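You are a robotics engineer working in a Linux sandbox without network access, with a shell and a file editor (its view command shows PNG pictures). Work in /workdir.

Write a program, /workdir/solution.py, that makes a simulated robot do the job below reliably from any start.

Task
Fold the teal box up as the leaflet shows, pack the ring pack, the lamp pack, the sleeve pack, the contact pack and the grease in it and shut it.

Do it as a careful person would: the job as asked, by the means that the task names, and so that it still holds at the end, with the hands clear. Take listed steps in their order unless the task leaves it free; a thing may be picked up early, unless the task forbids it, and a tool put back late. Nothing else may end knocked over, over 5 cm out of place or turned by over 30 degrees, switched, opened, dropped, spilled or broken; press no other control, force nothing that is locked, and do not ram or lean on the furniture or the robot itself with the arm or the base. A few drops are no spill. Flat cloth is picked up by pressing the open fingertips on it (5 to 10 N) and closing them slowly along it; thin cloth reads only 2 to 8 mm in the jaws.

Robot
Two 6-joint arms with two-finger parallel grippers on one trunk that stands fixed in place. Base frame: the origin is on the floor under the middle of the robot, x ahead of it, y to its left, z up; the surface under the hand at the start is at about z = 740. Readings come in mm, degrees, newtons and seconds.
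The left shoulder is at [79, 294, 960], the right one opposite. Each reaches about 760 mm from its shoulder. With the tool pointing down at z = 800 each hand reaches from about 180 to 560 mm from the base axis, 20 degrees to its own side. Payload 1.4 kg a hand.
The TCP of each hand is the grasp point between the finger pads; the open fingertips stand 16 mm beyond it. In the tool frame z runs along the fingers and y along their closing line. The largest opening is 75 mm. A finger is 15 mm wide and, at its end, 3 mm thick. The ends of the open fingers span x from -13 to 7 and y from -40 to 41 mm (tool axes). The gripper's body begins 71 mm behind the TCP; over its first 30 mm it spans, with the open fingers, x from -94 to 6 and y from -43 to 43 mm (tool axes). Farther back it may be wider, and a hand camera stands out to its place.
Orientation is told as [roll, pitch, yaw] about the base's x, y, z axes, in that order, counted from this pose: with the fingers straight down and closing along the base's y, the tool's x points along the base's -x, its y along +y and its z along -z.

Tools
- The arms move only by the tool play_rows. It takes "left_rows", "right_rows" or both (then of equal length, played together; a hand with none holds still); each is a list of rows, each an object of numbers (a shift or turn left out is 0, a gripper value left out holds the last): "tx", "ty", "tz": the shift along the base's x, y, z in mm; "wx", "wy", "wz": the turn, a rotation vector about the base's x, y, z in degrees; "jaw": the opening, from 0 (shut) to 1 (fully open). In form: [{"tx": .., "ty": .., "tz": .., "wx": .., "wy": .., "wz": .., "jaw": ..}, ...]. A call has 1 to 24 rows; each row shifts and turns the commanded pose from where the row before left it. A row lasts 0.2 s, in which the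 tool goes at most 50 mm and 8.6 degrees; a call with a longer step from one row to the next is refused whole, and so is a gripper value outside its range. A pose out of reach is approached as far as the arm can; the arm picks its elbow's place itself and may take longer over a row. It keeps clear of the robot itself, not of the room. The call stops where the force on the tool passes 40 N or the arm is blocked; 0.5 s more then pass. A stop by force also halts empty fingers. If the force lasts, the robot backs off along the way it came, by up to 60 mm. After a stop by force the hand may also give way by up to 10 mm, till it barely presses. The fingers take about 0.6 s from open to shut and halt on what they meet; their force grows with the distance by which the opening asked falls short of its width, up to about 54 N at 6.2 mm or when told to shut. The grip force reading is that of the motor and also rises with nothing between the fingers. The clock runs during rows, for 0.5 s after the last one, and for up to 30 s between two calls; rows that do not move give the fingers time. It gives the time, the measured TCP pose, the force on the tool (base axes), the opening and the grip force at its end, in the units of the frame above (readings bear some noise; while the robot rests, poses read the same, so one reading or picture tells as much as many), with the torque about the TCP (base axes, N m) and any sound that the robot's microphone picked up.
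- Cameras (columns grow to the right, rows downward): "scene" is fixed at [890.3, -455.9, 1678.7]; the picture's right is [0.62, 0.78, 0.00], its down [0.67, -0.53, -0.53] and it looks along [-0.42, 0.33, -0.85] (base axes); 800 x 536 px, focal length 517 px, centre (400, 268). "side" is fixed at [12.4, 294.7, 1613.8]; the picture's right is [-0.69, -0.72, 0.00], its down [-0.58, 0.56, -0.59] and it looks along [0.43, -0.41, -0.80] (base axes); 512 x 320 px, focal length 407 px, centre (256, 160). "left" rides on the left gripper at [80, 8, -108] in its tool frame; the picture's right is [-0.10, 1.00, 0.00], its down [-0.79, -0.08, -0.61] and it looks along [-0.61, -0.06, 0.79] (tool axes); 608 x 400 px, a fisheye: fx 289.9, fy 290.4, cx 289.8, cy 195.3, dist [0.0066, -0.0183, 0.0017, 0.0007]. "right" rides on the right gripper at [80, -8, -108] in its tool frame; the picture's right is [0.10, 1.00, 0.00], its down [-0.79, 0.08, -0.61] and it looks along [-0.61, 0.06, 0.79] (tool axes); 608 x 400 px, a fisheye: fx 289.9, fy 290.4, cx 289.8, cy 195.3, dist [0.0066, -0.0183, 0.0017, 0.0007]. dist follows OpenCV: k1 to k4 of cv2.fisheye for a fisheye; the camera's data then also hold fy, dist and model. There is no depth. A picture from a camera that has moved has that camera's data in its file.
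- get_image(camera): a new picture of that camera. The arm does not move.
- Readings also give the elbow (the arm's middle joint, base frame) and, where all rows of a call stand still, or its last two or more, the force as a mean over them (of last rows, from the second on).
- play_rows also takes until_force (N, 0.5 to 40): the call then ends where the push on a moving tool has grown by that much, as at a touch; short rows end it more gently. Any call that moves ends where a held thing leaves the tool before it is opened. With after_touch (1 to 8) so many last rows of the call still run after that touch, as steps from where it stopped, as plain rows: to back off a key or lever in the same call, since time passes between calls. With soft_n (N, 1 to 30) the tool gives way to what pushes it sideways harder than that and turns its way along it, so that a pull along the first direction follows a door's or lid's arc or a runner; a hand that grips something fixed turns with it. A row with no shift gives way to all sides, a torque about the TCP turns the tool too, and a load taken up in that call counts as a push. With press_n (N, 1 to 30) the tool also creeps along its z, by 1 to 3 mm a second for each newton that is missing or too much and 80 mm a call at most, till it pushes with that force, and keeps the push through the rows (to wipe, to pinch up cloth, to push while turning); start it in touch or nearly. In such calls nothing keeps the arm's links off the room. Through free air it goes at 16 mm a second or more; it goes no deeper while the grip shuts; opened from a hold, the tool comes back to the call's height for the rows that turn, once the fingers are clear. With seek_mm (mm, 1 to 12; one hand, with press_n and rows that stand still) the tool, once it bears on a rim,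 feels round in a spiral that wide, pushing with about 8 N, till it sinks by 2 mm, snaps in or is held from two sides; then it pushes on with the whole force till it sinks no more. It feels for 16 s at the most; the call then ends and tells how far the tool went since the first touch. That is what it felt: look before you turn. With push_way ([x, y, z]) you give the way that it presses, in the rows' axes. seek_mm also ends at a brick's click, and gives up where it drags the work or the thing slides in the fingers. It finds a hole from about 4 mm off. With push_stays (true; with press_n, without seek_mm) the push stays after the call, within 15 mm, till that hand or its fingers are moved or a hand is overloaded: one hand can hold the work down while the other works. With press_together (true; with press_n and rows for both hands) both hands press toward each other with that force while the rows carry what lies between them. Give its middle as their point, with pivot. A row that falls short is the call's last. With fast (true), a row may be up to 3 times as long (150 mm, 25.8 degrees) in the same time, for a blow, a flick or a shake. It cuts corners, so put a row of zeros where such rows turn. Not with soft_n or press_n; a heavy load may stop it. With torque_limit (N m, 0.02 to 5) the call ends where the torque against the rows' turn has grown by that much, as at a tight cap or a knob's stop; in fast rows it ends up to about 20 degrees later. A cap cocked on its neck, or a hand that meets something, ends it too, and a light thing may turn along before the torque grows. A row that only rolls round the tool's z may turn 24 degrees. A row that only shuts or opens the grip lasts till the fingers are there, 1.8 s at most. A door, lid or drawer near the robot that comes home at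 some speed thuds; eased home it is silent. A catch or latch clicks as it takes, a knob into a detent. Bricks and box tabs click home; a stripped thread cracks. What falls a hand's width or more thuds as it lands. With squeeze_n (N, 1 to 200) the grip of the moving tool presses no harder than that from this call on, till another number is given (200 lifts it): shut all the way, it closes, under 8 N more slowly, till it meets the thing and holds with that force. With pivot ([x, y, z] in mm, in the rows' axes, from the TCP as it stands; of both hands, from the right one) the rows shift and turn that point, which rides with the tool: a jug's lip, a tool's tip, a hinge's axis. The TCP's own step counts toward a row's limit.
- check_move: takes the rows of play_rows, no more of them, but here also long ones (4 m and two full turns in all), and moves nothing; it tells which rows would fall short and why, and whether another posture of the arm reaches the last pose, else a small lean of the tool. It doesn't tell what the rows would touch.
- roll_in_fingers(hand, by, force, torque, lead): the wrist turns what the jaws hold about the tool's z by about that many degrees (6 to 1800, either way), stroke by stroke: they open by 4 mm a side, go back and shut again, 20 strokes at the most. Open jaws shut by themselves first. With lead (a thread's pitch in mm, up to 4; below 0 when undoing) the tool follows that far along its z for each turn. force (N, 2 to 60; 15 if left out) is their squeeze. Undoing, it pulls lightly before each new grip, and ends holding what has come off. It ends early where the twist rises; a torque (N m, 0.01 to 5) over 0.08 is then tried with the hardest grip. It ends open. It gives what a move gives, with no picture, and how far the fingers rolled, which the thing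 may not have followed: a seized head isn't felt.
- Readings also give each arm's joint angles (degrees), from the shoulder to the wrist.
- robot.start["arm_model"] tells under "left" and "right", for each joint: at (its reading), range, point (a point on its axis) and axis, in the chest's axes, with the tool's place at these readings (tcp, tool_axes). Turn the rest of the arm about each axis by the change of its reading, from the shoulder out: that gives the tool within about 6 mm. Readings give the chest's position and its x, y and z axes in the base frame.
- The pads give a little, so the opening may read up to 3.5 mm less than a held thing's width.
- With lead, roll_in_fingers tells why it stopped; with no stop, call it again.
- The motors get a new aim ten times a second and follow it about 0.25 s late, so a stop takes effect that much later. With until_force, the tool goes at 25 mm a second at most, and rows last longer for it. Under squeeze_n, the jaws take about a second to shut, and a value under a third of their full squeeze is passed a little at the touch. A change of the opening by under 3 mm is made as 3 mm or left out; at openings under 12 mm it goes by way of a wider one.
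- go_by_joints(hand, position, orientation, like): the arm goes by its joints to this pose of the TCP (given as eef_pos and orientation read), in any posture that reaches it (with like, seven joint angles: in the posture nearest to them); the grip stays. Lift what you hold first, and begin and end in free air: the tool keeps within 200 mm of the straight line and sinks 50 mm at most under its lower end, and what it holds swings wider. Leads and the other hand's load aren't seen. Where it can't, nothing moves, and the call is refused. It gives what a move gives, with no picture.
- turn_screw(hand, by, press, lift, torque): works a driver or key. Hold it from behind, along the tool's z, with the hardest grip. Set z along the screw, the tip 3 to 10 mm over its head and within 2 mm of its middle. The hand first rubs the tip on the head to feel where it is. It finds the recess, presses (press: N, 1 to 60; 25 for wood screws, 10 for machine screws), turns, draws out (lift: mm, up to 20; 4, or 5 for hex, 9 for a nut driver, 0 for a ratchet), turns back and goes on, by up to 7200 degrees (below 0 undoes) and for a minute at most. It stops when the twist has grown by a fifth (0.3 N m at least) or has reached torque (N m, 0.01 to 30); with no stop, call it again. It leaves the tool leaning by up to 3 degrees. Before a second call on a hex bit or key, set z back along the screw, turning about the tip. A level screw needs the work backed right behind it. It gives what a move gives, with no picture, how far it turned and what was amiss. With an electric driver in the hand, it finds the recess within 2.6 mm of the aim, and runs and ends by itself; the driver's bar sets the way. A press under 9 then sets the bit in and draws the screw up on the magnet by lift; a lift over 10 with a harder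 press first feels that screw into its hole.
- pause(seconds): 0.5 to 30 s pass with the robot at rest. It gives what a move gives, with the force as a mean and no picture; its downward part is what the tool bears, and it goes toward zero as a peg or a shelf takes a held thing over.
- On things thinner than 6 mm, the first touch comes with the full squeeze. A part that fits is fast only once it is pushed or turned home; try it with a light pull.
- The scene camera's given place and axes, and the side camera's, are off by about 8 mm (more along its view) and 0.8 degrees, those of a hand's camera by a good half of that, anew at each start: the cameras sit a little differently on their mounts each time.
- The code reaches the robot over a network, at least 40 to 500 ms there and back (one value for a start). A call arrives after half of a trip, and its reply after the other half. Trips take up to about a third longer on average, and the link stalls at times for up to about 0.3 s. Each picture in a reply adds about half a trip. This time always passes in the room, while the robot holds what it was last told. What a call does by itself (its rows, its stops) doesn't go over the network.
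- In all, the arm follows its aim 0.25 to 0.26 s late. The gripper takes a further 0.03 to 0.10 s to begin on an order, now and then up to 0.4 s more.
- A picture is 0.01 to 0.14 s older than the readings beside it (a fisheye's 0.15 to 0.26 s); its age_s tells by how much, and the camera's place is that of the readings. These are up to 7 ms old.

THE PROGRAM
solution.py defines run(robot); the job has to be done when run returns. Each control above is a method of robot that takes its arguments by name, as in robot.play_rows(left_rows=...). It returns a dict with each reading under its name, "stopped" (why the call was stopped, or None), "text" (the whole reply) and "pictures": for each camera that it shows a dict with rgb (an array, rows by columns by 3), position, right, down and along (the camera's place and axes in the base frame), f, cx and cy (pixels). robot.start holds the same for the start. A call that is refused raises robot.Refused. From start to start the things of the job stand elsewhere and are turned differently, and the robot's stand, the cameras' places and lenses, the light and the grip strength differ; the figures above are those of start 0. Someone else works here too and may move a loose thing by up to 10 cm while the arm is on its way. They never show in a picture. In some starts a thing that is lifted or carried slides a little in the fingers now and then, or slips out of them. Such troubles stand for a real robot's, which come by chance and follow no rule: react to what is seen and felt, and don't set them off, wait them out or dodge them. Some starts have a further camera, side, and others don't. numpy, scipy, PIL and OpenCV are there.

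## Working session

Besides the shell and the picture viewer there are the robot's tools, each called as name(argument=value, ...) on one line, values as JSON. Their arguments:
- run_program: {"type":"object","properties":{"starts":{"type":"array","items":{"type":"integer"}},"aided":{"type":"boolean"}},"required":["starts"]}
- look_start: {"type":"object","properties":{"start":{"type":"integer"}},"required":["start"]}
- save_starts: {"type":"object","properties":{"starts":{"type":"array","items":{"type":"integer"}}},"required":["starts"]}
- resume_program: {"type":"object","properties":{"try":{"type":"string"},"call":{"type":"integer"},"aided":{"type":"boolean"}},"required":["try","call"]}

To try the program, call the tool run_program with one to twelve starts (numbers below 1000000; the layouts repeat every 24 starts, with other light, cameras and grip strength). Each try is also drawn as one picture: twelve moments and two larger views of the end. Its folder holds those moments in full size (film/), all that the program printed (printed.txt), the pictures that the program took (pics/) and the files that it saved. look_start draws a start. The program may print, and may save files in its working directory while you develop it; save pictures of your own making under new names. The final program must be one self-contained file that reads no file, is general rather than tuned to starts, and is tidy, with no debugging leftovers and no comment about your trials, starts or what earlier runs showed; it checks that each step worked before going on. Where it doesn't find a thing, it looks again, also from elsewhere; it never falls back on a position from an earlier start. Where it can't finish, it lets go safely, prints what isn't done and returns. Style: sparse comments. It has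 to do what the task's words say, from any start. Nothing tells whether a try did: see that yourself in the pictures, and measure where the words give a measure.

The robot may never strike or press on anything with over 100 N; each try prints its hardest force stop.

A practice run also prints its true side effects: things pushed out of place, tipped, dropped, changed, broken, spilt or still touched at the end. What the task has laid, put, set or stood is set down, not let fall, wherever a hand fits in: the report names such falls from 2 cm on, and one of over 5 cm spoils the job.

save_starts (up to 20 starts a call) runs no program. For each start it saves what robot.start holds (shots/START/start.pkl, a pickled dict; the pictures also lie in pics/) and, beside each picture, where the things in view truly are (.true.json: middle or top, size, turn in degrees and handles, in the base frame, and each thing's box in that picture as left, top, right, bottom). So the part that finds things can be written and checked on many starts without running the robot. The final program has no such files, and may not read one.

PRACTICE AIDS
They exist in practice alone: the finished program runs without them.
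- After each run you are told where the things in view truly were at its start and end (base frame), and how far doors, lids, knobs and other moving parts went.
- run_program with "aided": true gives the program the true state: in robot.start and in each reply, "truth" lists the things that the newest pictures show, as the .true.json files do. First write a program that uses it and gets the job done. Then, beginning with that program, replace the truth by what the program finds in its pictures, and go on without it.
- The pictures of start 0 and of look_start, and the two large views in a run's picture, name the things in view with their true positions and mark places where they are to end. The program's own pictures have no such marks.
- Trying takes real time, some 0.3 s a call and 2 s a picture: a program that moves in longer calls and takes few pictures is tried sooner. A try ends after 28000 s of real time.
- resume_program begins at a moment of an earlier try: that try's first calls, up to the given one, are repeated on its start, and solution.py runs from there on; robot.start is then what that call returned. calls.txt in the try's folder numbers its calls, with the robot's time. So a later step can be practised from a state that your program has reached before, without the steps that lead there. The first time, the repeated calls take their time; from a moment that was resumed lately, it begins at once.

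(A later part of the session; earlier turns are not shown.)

```bash
cd /workdir && ls && wc -l src/* && cat src/a_core.py
```

```text
dev
geo.py
keep
pics
runs
shots
solution.py
src
src_old_ctx9
start0
view
  284 src/a_core.py
   76 src/b_model.py
  275 src/c_vision.py
  126 src/d_hands.py
  277 src/e_goods.py
  459 src/f_fold.py
   80 src/g_job.py
 1577 total
import contextlib
import itertools
import re

import cv2
import numpy as np
from scipy import ndimage
from scipy.optimize import least_squares
from scipy.spatial import cKDTree
from scipy.spatial.transform import Rotation

TABLE = 740.0
X, Y, Z = np.eye(3)
HANDS = ("left", "right")


class Trouble(Exception):
    """A step did not work."""


# ---------------------------------------------------------------- geometry

def vec(*a):
    return np.array(a, float)


def unit(v):
    return v / (np.linalg.norm(v) + 1e-12)


def turn(axis, deg):
    x, y, z = axis
    K = np.array([[0, -z, y], [z, 0, -x], [-y, x, 0]])
    a = np.radians(deg)
    return np.eye(3) + np.sin(a) * K + (1 - np.cos(a)) * K @ K


def rotvec(v):
    return turn(unit(v), np.linalg.norm(v))


def logrot(R):
    return Rotation.from_matrix(R).as_rotvec(degrees=True)


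def heading(deg):
    return turn(Z, deg) @ X


def bearing(v):
    return np.degrees(np.arctan2(v[1], v[0]))


def wrap(deg):
    return (deg + 180) % 360 - 180


def tool(body, tilt=0, toward=0):
    """Fingers down, the gripper's body toward one bearing, the tips tilted toward another."""
    return turn(heading(toward - 90), tilt) @ turn(Z, body) @ np.diag([-1.0, 1, -1])


# ---------------------------------------------------------------- arms

TIP = vec(0, 0, 16)
STIFFNESS = vec(80, 80, 80, 10, 10, 10)   # N m / rad
BENDING = vec(0, .07, .08, .4, .45, 0)    # degrees / N m that the readings miss
MOST_GIVE = 100.0, 16.0                   # mm, degrees; much more counts as a blocked arm
REST = vec(0, 0, 90, 0, 90, 0)
ALONG, WALL = heading(102), -672.0        # the arms keep to the left of this plane


class Arm:
    """Kinematics of one arm. errors: joint offsets, shift, camera shift, camera turn."""

    def __init__(self, name):
        self.name = name
        self.sign = s = 1 if name == "right" else -1
        self.base = vec(60, -300 * s, 960)
        self.points = self.base + [[0, 0, 0], [20, 0, 0], [20, 0, 264], [265, 0, 324], [339, 0, 324], [339, 0, 324]]
        self.axes = np.array([Z * s, Y, Y, Y, -Z * s, X * s])
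        self.errors = np.zeros(15)
        self.q = self.aim = None
        self.lag = np.zeros(6)

    def chain(self, q):
        R, t, P, A = np.eye(3), np.zeros(3), [], []
        for point, axis, angle in zip(self.points, self.axes, q - REST):
            P.append(R @ point + t)
            A.append(R @ axis)
            R = R @ turn(axis, angle)
            t = P[-1] - R @ point
        return R @ (self.base + [505.3, 0, 280]) + t, R @ turn(Y, 90), np.array(P), np.array(A)

    def fk(self, q):
        return self.chain(q)[:2]

    def ik(self, p, R):
        """Joint angles, and the room that is left to the nearest limit."""
        x, _, z = R.T
        wrist = p - 166.3 * z - 44 * x
        out = heading(bearing(wrist - self.base))
        pitch = np.arctan2(-z[2], z @ out)
        up = out * np.sin(pitch) + Z * np.cos(pitch)
        J = wrist - self.base - 74 * (out * np.cos(pitch) - Z * np.sin(pitch)) - 20 * out
        span = np.linalg.norm(J)
        a, b, d = 264, 252.2, np.clip(span, 20, 515)
        q2 = 90 - np.degrees(np.arctan2(J[2], J @ out) + np.arccos((a * a + d * d - b * b) / (2 * a * d)))
        q3 = 193.76 - np.degrees(np.arccos((a * a + b * b - d * d) / (2 * a * b)))
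        q4 = np.degrees(pitch) - q2 - q3 + 90
        side = self.sign * np.degrees(np.arcsin(z @ np.cross(Z, out)))
        q6 = self.sign * np.degrees(np.arctan2(x @ np.cross(up, z), -x @ up))
        room = min((510 - span) / 2, 88 - abs(q4), 75 - abs(side), 118 - abs(q6), 165 - q3,
                   (p[0] + R[0] @ [80, 0, -108] - 190) / 3, (p[0] + R[0] @ [-94, 0, -90] - 165) / 3,
                   (wrist[0] - 180) / 3, (J[0] + 20 * out[0] - 132) / 2,
                   (min((wrist + 110 * up) @ ALONG, wrist @ ALONG - 20) - WALL - 40) / 3)
        return vec(self.sign * bearing(out), q2, q3, q4, 90 - side, q6), room

    def sag(self, q):
        p, R, P, A = self.chain(q)
        loads = ((P[1:3].mean(0), 1.2, 1), (P[2:4].mean(0), 1.0, 2), (P[4], .5, 3), (p + R @ [-44, 0, -110], 1.0, 5))
        torque = sum(np.cross(at - P, -9.81e-3 * kg * Z) * (np.arange(6) <= last)[:, None] for at, kg, last in loads)
        return BENDING * (torque * A).sum(1)

    def shift(self, errors):
        q = vec(0, 20, 90, 70, 90, 0)
        return errors[6:9] + self.fk(q)[0] - self.fk(q + np.r_[0, 0, 0, errors[3:6]])[0]

    def true_pose(self, q, errors=None):
        errors = self.errors if errors is None else errors
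        p, R = self.fk(q + errors[:6] + self.sag(q))
        return p + self.shift(errors), R

    def command(self, point, R, at=TIP, force=None):
        """Joint aim that puts the tool's point `at` on `point` while it pushes with `force`."""
        q = self.ik(point - R @ at - self.shift(self.errors), R)[0] - self.errors[:6]
        q = q - self.sag(q) + self.lag
        if force is not None:
            p, R, P, A = self.chain(q)
            give = np.degrees(np.cross(A, p + R @ at - P) @ force / 1000 / STIFFNESS)
            p1, R1 = self.fk(q + give)
            q = q + give / max(1, np.linalg.norm(p1 - p) / MOST_GIVE[0], np.linalg.norm(logrot(R1 @ R.T)) / MOST_GIVE[1])
        return q


class Way:
    """A waypoint: where the tool's point `at` goes, its axes, the opening in mm and the push."""

    def __init__(self, point=None, R=None, jaw=None, force=None, at=None):
        self.point, self.R, self.jaw, self.force, self.at = point, R, jaw, force, at


def line(start, end, step):
    """Rows (place, axes, opening) from one pose to another."""
    (p, R), (p1, R1, jaw) = start, end
    w = logrot(R1 @ R.T)
    n = int(max(np.linalg.norm(p1 - p) / step, np.linalg.norm(w) / 8)) + 1
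    return [(p + (p1 - p) * k / n, rotvec(w * k / n) @ R, jaw) for k in range(1, n + 1)]


class Motion:
    """Moves the hands along waypoints that are given in a frame on the table."""

    def __init__(self, robot):
        self.robot = robot
        self.arms = {h: Arm(h) for h in HANDS}
        self.origin, self.axes = vec(0, 0, TABLE), np.eye(3)
        self.read, self.clicks = {}, 0
        self.take(robot.start)
        self.want = {}
        for h in HANDS:
            self.resync(h)

    def take(self, reply):
        self.read.update(reply)
        for h, arm in self.arms.items():
            if h + "_eef_pos" in reply:
                R = Rotation.from_euler("xyz", reply[h + "_orientation"], degrees=True).as_matrix() @ tool(0)
                arm.q = arm.ik(vec(*reply[h + "_eef_pos"]), R)[0]
        return reply

    def call(self, name, **args):
        reply = getattr(self.robot, name)(**args)
        self.clicks += reply["text"].count("click")
        return self.take(reply)

    def resync(self, h):
        arm = self.arms[h]
        arm.aim = arm.fk(arm.q)
        self.relax(h)

    def relax(self, h):
        """The next waypoints count from where the hand is."""
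        arm = self.arms[h]
        p, R = arm.true_pose(arm.q)
        self.want[h], arm.lag = Way(p + R @ TIP, R, at=TIP), np.zeros(6)

    def restate(self, h):
        """A stop leaves the commanded pose a little unknown; this sets it outright."""
        p, R = self.arms[h].aim
        self.call("go_by_joints", hand=h, position=p.tolist(), like=list(self.read[h + "_joint angles"]),
                  orientation=Rotation.from_matrix(R @ tool(0).T).as_euler("xyz", degrees=True).tolist())

    def trim(self, h):
        """Makes up for what the joints trail by, as long as the hand goes on the same way."""
        arm = self.arms[h]
        arm.lag = np.clip(arm.ik(*arm.aim)[0] - arm.q, -2.5, 2.5)

    def world(self, p):
        return self.origin + self.axes @ p

    def local(self, p):
        return (p - self.origin) @ self.axes

    def tip(self, h, at=TIP):
        p, R = self.arms[h].true_pose(self.arms[h].q)
        return self.local(p + R @ at)

    def resolve(self, h, way):
        """Fills what the waypoint leaves out from the one before, and gives the joint aim."""
        last = self.want[h]
        at = last.at if way.at is None else way.at
        point = last.point + last.R @ (at - last.at) if way.point is None else self.world(way.point)
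        R = last.R if way.R is None else self.axes @ way.R
        force = None if way.force is None else self.axes @ way.force
        self.want[h] = Way(point, R, way.jaw, force, at)
        return self.arms[h].command(point, R, at, force)

    def go(self, step=45, **hands):
        """Straight lines, at most `step` mm a row."""
        paths = {}
        for h in HANDS:
            pose = self.arms[h].aim
            for way in hands.pop(h, ()):
                start, pose = pose, self.arms[h].fk(self.resolve(h, way))
                paths.setdefault(h, []).extend(line(start, (*pose, way.jaw), step))
        self.play(paths, **hands)

    def fly(self, carrying=False, **hands):
        """Through free air, by the joints."""
        paths = {}
        for h, ways in hands.items():
            arm = self.arms[h]
            q, arm.lag = arm.ik(*arm.aim)[0], np.zeros(6)
            for way in ways:
                q1 = self.resolve(h, way)
                for n in range(1, 80):
                    poses = [arm.fk(q + (q1 - q) * k / n) for k in range(n + 1)]
                    if all(np.linalg.norm(a[0] - b[0]) < 48 and np.trace(a[1] @ b[1].T) > 2.9785
                           for a, b in zip(poses, poses[1:])):
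                        break
                paths.setdefault(h, []).extend((*pose, way.jaw) for pose in poses[1:])
                q = q1
        self.play(paths, carrying)

    def play(self, paths, carrying=False, **options):
        """Card that slips in the fingers stops a call. Unless a thing is being carried, the paths are then taken up again."""
        slips = 0
        while any(paths.values()):
            parts, args = {h: path[:24] for h, path in paths.items() if path}, {}
            count = max(map(len, parts.values()))
            for h, part in parts.items():
                arm, rows = self.arms[h], []
                for p, R, jaw in part:
                    step = np.r_[p - arm.aim[0], logrot(R @ arm.aim[1].T)]
                    rows.append(dict(zip(("tx", "ty", "tz", "wx", "wy", "wz"), np.round(step, 4).tolist())))
                    if jaw is not None:
                        rows[-1]["jaw"] = float(np.clip(jaw / 75, 0, 1))
                    arm.aim = p, R
                args[h + "_rows"] = rows + [{"tx": 0.0}] * (count - len(rows))
            reply = self.call("play_rows", **args, **options)
            slip = re.search(r"row (\d+).*left the tool", reply["stopped"] or "")
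            if slip and not carrying and (slips := slips + 1) < 5:
                for h, arm in self.arms.items():
                    first, *rest = paths.get(h, [])[int(slip[1]) - 1:] or [(*arm.aim, None)]
                    arm.aim = arm.fk(arm.q)
                    paths[h] = line(arm.aim, first, 20) + rest
                continue
            halted = [h for h in HANDS if reply["stopped"] or h + " hand out of reach" in reply["text"]]
            for h in halted:
                self.resync(h)
            if halted:
                raise Trouble(reply["stopped"] or "a pose was out of reach")
            paths = {h: path[24:] for h, path in paths.items()}
```

```bash
cd /workdir && cat src/d_hands.py src/e_goods.py
```

```text
# ---------------------------------------------------------------- small moves

HULL = np.array([(x, y, -71) for x in (-94, 6) for y in (-43, 43)] + [(102, y, z) for y in (-26, 26) for z in (-90, -130)])


def finger(side, jaw):
    return TIP + Y * side * jaw / 2


def astride(out, body, roll, pitch):
    """Jaws closing along bearing `out`; roll lifts the outer finger, pitch leans along the crease."""
    return turn(heading(out - 90), roll) @ tool(out + body, pitch, out + 90)


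def landing(p):
    return [Way(p + Z * 14), Way(p + Z * 7), Way(p + Z), Way(p - Z * 4)]


def backed(way, mm, jaw):
    return Way(way.point - way.R[:, 2] * mm, way.R, jaw, at=way.at)


class Hands(Eyes):
    def __init__(self, robot):
        super().__init__(robot)
        self.holding = {}

    def radial(self, h, p):
        d = (self.world(p) - self.arms[h].base) @ self.axes
        return bearing(d), np.hypot(d[0], d[1])

    def lean(self, h, p):
        a, r = self.radial(h, p)
        return tool(a, np.clip((r - 350) / 6.5, -8, 42), a)

    def ease(self, h, *ways):
        """Room of the waypoints to the joints' limits and to the table; more than 9 is no better."""
        arm, room = self.arms[h], 9
        for way in ways:
            R, p = self.axes @ way.R, self.world(way.point)
            aim = arm.fk(arm.command(p, R, way.at, None if way.force is None else self.axes @ way.force))
            tcp = p - R @ way.at
            room = min(room, arm.ik(*aim)[1], arm.ik(tcp, R)[1] - 3, (HULL @ R[2]).min() + tcp[2] - TABLE - 12)
        return room

    def easiest(self, h, ways, cost, *choices):
        """Of all combinations of the choices, the one whose waypoints are reached best for its cost."""
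        best = -np.inf, None
        for option in sorted(itertools.product(*choices), key=lambda o: cost(*o)):
            if 9 - cost(*option) > best[0]:
                best = max(best, (self.ease(h, *ways(*option)) - cost(*option), option), key=lambda b: b[0])
        return best[1]

    def placed(self, p, R, jaw=None):
        """A waypoint given in the robot's frame."""
        return Way(self.local(p), self.axes.T @ R, jaw, at=TIP)

    def offset(self, x, y, yaw):
        return self.local(vec(x, y, TABLE)), wrap(yaw - self.state[BOX][2])

    def opening(self, h):
        return self.read[h + "_opening"]

    def shut_jaws(self, h, force=200):
        self.go(**{h: [Way(jaw=0)] * 4}, squeeze_n=force)
        self.arms[h].lag = np.zeros(6)
        return self.opening(h)

    def pinch(self, h, what):
        if self.shut_jaws(h) < 1.2:
            raise Trouble("missed the " + what)

    def hold(self, h, p, press, R=None):
        """Presses the box to the table with the shut fingertips."""
        if self.holding.get(h) != tuple(p):
            self.rise(h)
            self.fly(**{h: [Way(p + Z * 95, self.lean(h, p) if R is None else R, 0, at=TIP)]})
            self.go(**{h: landing(p) + [Way(p, force=-Z * press)]}, step=20)
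            self.holding[h] = tuple(p)

    def rise(self, *hands):
        ways = {h: [Way(), Way(self.tip(h) * [1, 1, 0] + Z * 110, at=TIP)] for h in hands if self.tip(h)[2] < 80}
        for h in hands:
            self.holding.pop(h, None)
        if ways:
            self.go(**ways, step=35)

    def park(self, *hands):
        self.rise(*hands)
        self.fly(**{h: [self.placed(vec(330, -300 * self.arms[h].sign, 930), tool(20 * self.arms[h].sign))] for h in hands})

    def urge(self, h, way, u, extra=0, within=2.5, most=35):
        """Aims beyond the waypoint, along u, till the soft arm has got there."""
        for _ in range(4):
            self.go(**{h: [Way(way.point + u * extra, way.R, way.jaw, way.force, way.at)]}, step=10)
            short = (way.point - self.tip(h, self.want[h].at)) @ u
            if short < within or extra == most:
                break
            extra = min(extra + short * 1.1, most)
        return extra

    def above(self, h, p):
        """Waypoints to a pose from which the hand's camera looks down on p."""
        a = self.radial(h, p)[0]

        def ways(tilt, near):
            return [Way(p + heading(a) * (near - 21 - 3.6 * tilt) + Z * 175, tool(a, tilt, a), at=TIP)]

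        return ways(*self.easiest(h, ways, lambda tilt, near: abs(tilt - 14) / 8 + abs(near) / 15,
                                  (-6, 4, 14, 24, 34), (-40, 0, 40, 80))) + [Way()] * 2

    def look(self, h, x=0, y=0, moved=3):
        """Finds the box anew from above one of its points; if that fails, from round about."""
        self.unsure(moved)
        self.rise(h)
        for attempt, (dx, dy) in enumerate(((0, 0), (-40, 30), (40, 60))):
            self.fly(**{h: self.above(h, vec(x + dx, y - dy * self.arms[h].sign, 0))})
            if self.fit(self.view(h), rough=moved > 15 or attempt > 0):
                return
            self.unsure(30)
        raise Trouble("lost sight of the box")

    def measure(self, h, name, guess, doubt, x, y, moved=3):
        self.expect(name, guess, doubt)
        self.look(h, x, y, moved)
        return self.angles[name]
# ---------------------------------------------------------------- the goods

CELL = 5
GRID = np.stack(np.meshgrid(np.arange(120, 800, CELL), np.arange(-650, 560, CELL), TABLE, indexing="ij"), -1)[:, :, 0]
SKIN = np.array([*HULL, (-92, -45, -52), (-92, 45, -52), (-45, -45, -31), (-45, 45, -31), (60, 0, -90), (-44, 0, -71),
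                 *((x, y, z) for x, y in ((-13, 0), (-44, 31), (-44, -31)) for z in (-130, -200))]) - TIP
BENCH = (436, -200, 190)   # where the blank is folded: x, y, yaw
CREASING = (440, -40, 188)  # where the back ears and the wings are creased
PACKING = (397, -27, 207)  # where the tray is packed and shut
NEEDED = [(BENCH, -210, -225, 170, 360), (BENCH, -150, -260, 110, 0), (BENCH, -80, -330, 40, 0),
          ((460, -43, 141), -110, -105, 125, 0), (PACKING, -110, -130, 110, 0)]


def cells(P):
    return (P[..., 1::-1] - GRID[0, 0, 1::-1]) / CELL


def oblong(place, x0, y0, x1, y1):
    return np.array([(x, y, 0) for x in (x0, x1) for y in (y0, y1)]) @ turn(Z, place[2]).T + (*place[:2], TABLE)


def region(*corners):
    mask = np.zeros(GRID.shape[:2], np.uint8)
    cv2.fillConvexPoly(mask, cv2.convexHull(np.round(cells(np.concatenate(corners))).astype(np.int32)), 1)
    return mask > 0


def clearance(mask):
    return ndimage.distance_transform_edt(~mask) * CELL


class Goods(Hands):
    """Knows where the goods lie and where the table is bare; the left hand carries them."""

    def survey(self):
        self.goods, self.packed = {}, set()
        pictures = self.robot.start["pictures"]
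        views = [View(pictures[h], h, self.arms[h]) for h in HANDS]
        self.discover_blank(itertools.chain((View(pictures[k]) for k in ("scene", "side") if k in pictures), views[::-1]))
        x, y = self.state[BOX][:2]
        left, right = np.clip(y + 330, 90, 220), np.clip(y - 100, -420, -260)
        for (lx, lz, lR), (rx, rz, rR) in (
                ((330, 940, tool(-15, -6)), (x - 170, 930, tool(0))),
                ((400, 900, tool(-80, 12, -70)), (x - 60, 960, tool(85, 10))),
                ((420, 960, tool(0, 14)), (x - 120, 900, tool(-70, 15, 20))),
                ((500, 930, tool(30, 30, -20)), (x - 40, 930, tool(10, 28, 20)))):
            self.fly(left=[self.placed(vec(lx, left, lz), lR, 75)] + [Way()] * 2,
                     right=[self.placed(vec(max(rx, 330), right, rz), rR, 75)] + [Way()] * 2)
            for h in HANDS:
                views.append(self.view(h))
                self.fit(views[-1], rough=len(views) < 7)
        for view in views[:2]:
            self.fit(view, rough=True)
        for h in HANDS:
            self.sight_fingertips([view for view in views if view.hand == h])
        for name in GOODS:
            if not self.find(name, views):
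                self.hunt(name)
        self.chart(views)
        self.park("right")

    def discover_blank(self, views):
        if any(self.discover(view) for view in views):
            return
        for y in (-200, -350):
            self.fly(right=[self.placed(vec(400, y, 990), tool(0, 10), 75), Way(), Way()])
            if self.discover(self.view("right")):
                return
        raise Trouble("the flat box was not found")

    def find(self, name, views, z=TABLE, worst=4.5):
        found = [(misfit + np.linalg.norm(pose[0] - (x, y, z)) / 150, x, y, yaw)
                 for view in views for pose in [self.camera(view)] for misfit, x, y, yaw in view.spot(name, pose, z)
                 if misfit < worst and 170 < x < 770 and -450 < y < 480]
        if found:
            self.goods[name] = vec(*min(found)[1:])
        return bool(found)

    def hunt(self, name):
        self.rise("left")
        places = [self.goods[name][:2]] if name in self.goods else []
        for worst in (4.5, 9):
            for x, y in places + [(400, 150), (580, 100), (400, -40), (560, 280)]:
                self.fly(left=[Way(jaw=75)] + self.above("left", self.local(vec(x, y, TABLE))))
                if self.find(name, [self.view("left")], worst=worst):
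                    return
        raise Trouble(f"the {name} was not found")

    def corners(self, name, margin=0):
        x, y = vec(*GOODS[name][:2]) / 2 + margin
        return oblong(self.goods[name], -x, -y, x, y)

    def footprint(self, name):
        return region(self.corners(name))

    def chart(self, views):
        """Where the table is bare, where something tall stands, and where its near edge runs."""
        bare, thing = np.zeros((2, *GRID.shape[:2]), bool)
        for view in views:
            pose = self.camera(view)
            uv = view.project(GRID, pose)
            near = view.inside(uv) & (np.linalg.norm(GRID - pose[0], axis=-1) < 560)
            grain = cv2.blur(abs(cv2.Laplacian(cv2.GaussianBlur(view.val, (0, 0), 1), -1)), (5, 5))
            plain = view.ground & (grain < .012 * view.light) & (abs(view.sat - np.median(view.sat[view.ground])) < .09)
            bare |= near & (sample(plain * 1.0, uv) > .5)
            vivid = cv2.dilate(((view.sat > .45) & (view.val > .35 * view.light) & ~view.teal).astype(np.uint8), None)
            for name in GOODS:
                foot = self.corners(name, 8)
                hull = cv2.convexHull(view.project(np.r_[foot, foot + Z * 26], pose).astype(np.int32))
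                cv2.fillConvexPoly(vivid, hull, 0)
            thing |= near & (sample(vivid * 1.0, uv) > .3)
        known = clearance(np.any([self.footprint(name) for name in GOODS], 0)) < 30
        known |= clearance(region(self.folded(np.r_[self.state, np.zeros(9 + len(NAMES))])[0])) < 15
        ys = np.arange(-350, 250, 5.0)

        def step(slope, x0):
            inner, outer = (sample(bare * 1.0, cells(np.c_[x0 + slope * ys + d, ys])) for d in (10, -3))
            return (inner - outer).sum()

        self.edge = max(itertools.product(np.arange(-.4, .41, .02), range(160, 350, 2)), key=lambda line: step(*line))
        depth = GRID[..., 0] - np.polyval(self.edge, GRID[..., 1])
        self.bare = ndimage.binary_closing(bare | known) & ~thing & (depth > 0)
        solid = ndimage.binary_opening(~bare & ~known & (depth > 60), np.ones((7, 7)))
        self.tall = clearance(solid) < 15

    def relief(self, without):
        others = [self.footprint(name) for name in GOODS if name != without and name not in self.packed]
        low = clearance(np.any(others, 0)) < 10 if others else 0
        tray = region(oblong(self.state[BOX], -110, -95, 110, 95)) * (self.angles["front"] > 45)
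        return np.maximum(np.maximum(self.tall * 105.0, tray * 60.0), low * 24.0)

    def grip_room(self, relief, x, y, body, pitch):
        p, R = vec(x, y, TABLE + 7), tool(body, pitch, body)
        skin = SKIN @ R.T + p
        over = (skin[:, 2] - TABLE - sample(relief, cells(skin))).min()
        return min(max(over, -9) / 3 + 3, self.ease("left", self.placed(p, R), self.placed(p + Z * 75, R)))

    def grips(self, name, pitches):
        """For each lean of the hand, the best (room, bearing of its body) to take the thing across its width."""
        relief, (x, y, yaw) = self.relief(name), self.goods[name]
        bodies = ([(0, a) for a in range(-120, 121, 20)] if name == "grease" else
                  [(abs(skew) / 5, wrap(yaw + end + skew)) for end in (0, 180) for skew in (0, 13, -13, 26, -26)])
        return {pitch: max((self.grip_room(relief, x, y, body, pitch) - cost, body) for cost, body in bodies) for pitch in pitches}

    def fetch(self, name):
        """Draws a thing that lies out of reach nearer, under the fingertips."""
        height, (x, y, _) = GOODS[name][2], self.goods[name]
        p = self.local(vec(x, y, TABLE + height))
        a = self.radial("left", p)[0]
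        p, q = p - heading(a) * 3, p - heading(a) * 85

        def ways(body, tilt):
            return [Way(point, tool(a + body, tilt, a), 0, at=TIP) for point in (p + Z * 45, p, q)]

        self.fly(left=ways(*self.easiest("left", ways, lambda body, tilt: tilt / 8, (90, -90), range(32, 63, 5)))[:1])
        pull = -heading(a) * 3 - Z * 6
        self.go(left=landing(p) + [Way(p, force=-Z * 6), Way(p, force=pull), Way(q, force=pull), Way(force=-Z * 6),
                                   Way(q + Z * 10), Way(q + Z * 90)], step=14)
        self.goods[name][:2] = self.world(q)[:2]
        self.hunt(name)

    def take_up(self, name, pitches):
        """Grips the thing and gives the hand's lean and turn. None where it can't be had with such a lean."""
        width = GOODS[name][1]
        for _ in range(7):
            room, pitch, body = max((min(room, 6) - abs(pitch - 14) / 10, pitch, body)
                                    for pitch, (room, body) in self.grips(name, pitches).items())
            if room < -2.5:
                return None
            was, R = self.goods[name], tool(body, pitch, body)
            p = vec(*was[:2], TABLE)
            self.fly(left=[self.placed(p + Z * 90, R, 75)])
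            self.go(left=[self.placed(p + Z * 60, R), self.placed(p + Z * 38, R), Way(), Way()], step=25)
            if not self.find(name, [self.view("left")]):
                self.hunt(name)
                continue
            now = self.goods[name]
            if np.linalg.norm((now - was)[:2]) > 14 or (name != "grease" and abs(wrap(2 * (now - was)[2])) > 24):
                self.rise("left")
                continue
            p = vec(*now[:2], TABLE)
            self.go(left=[self.placed(p + Z * 34, R), Way()], step=8)
            self.trim("left")
            self.go(left=[self.placed(p + Z * 16, R)], step=12)
            self.urge("left", self.placed(p + Z * 7, R), -Z, 0, 4, 8)
            if abs(self.shut_jaws("left", 20) - width + 1) < 5:
                return pitch, body
            self.go(left=[Way(jaw=75)] * 3 + [self.placed(p + Z * 90, R)], squeeze_n=200)
            self.hunt(name)
        raise Trouble(f"the {name} could not be picked up")

    def carry_to(self, name, p, R, over):
        """Takes what the hand holds to p, `over` mm above the table, and sets it down; if that fails, back where it lay."""
        width, start = GOODS[name][1], self.world(self.tip("left"))
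        for goal, axes in ((p + Z * (start[2] - TABLE), R), (start, self.want["left"].R)):
            try:
                self.go(left=[Way(self.tip("left") * [1, 1, 0] + Z * (start[2] - TABLE + over + 8))], step=25, carrying=True)
                self.fly(left=[self.placed(goal + Z * (over + 4), axes)], carrying=True)
                self.go(left=[self.placed(goal + Z * 26, axes)], step=20, carrying=True)
                self.trim("left")
                self.go(left=[self.placed(goal + Z * 8, axes), self.placed(goal - Z * 2, axes), Way()], step=12, carrying=True)
                break
            except Trouble:
                if self.opening("left") < width - 9:
                    break
        held, here = self.opening("left") > width - 9, self.tip("left")
        self.go(left=[Way(jaw=width + 9 if held else None)] * 3 + [Way(here + Z * 25), Way(here * [1, 1, 0] + Z * 105)],
                step=25, squeeze_n=200)
        self.goods[name] = vec(*self.world(here)[:2], bearing(axes[:, 1]) + 90)
        return held and axes is R

    def spot_for(self, name, taken, pitch):
        """A bare place out of the way, and the hand's turn and lean there."""
        others = np.any([self.footprint(other) for other in GOODS if other != name], 0)
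        free = np.minimum(np.minimum(clearance(~self.bare | others), clearance(self.tall)), clearance(taken) + 14)
        reach = np.linalg.norm((GRID - self.arms["left"].base)[..., :2], axis=-1)
        way = np.linalg.norm(GRID[..., :2] - self.goods[name][:2], axis=-1)
        merit = np.minimum(free, 58) - np.maximum(reach - 545, 0) / 3 - way / 60 - 99 * (free < 38)
        merit -= np.maximum(GRID[..., 1] - 200, 0) / 12
        relief, found = self.relief(name), []
        for _ in range(8):
            cell = np.unravel_index(np.argmax(merit), merit.shape)
            x, y, _ = GRID[cell]
            a = bearing(GRID[cell] - self.arms["left"].base)
            found += [(min(self.grip_room(relief, x, y, a + off, lean), 6) + merit[cell] / 3 - abs(off) / 30 - abs(lean - pitch) / 7
                       - max(lean - 28, 0) / 5, x, y, a + off, lean)
                      for off in (0, 35, -35, 70, -70) for lean in (pitch, pitch - 7, pitch + 7, pitch - 14, pitch + 14)]
            merit[np.linalg.norm(GRID - GRID[cell], axis=-1) < 45] -= 99
        return max(found)[1:]

    def set_aside(self, name, taken):
        for _ in range(4):
            if grip := self.take_up(name, range(-7, 43, 7)):
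                x, y, body, pitch = self.spot_for(name, taken, grip[0])
                across = region(np.array([self.goods[name], (x, y, 0)]))
                over = 100 if (across & self.tall).any() else 34
                if self.carry_to(name, vec(x, y, TABLE), tool(body, pitch, body), over):
                    return
                self.hunt(name)
            else:
                self.fetch(name)
        raise Trouble(f"the {name} could not be put aside")

    def clear_bench(self):
        """Puts aside whatever lies where the blank will be slid and folded."""
        taken = np.any([region(oblong(*patch)) for patch in NEEDED], 0)
        for share in np.linspace(0, 1, 6):
            place = self.state[BOX] + share * np.r_[(BENCH - self.state[BOX])[:2], self.offset(*BENCH)[1]]
            taken |= region(oblong(place, -165, -155, 165, 300), oblong(place, -108, -212, 108, 360))
        for name in sorted(GOODS, key=lambda name: -self.goods[name][1]):
            if (self.footprint(name) & taken).any():
                self.set_aside(name, taken)

    def in_tray(self, x, y):
        return (abs(self.local(vec(x, y, TABLE))[:2]) < (95, 78)).all()

    def pack(self, name):
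        for _ in range(6):
            self.look("left", 0, -40)
            if not self.take_up(name, range(0, 36, 7)):
                self.set_aside(name, region(oblong(self.state[BOX], -125, -115, 125, 380)))
                continue
            slot = vec(*GOODS[name][4], CARD)

            def ways(pitch):
                return [Way(slot + Z * up, tool(90, pitch, 90), at=TIP) for up in (5, 80)]

            lean = np.degrees(np.arccos(-self.want["left"].R[2, 2]))
            pitch, = self.easiest("left", ways, lambda pitch: abs(pitch - lean) / 7, (7, 14, 21))
            self.carry_to(name, self.world(slot), self.axes @ tool(90, pitch, 90), 78)
            self.fly(left=[Way(jaw=75)] + self.above("left", slot))
            if not self.find(name, [self.view("left")], TABLE + CARD, 7):
                self.hunt(name)
            if self.in_tray(*self.goods[name][:2]):
                self.packed.add(name)
                return
        raise Trouble(f"the {name} could not be packed")
```

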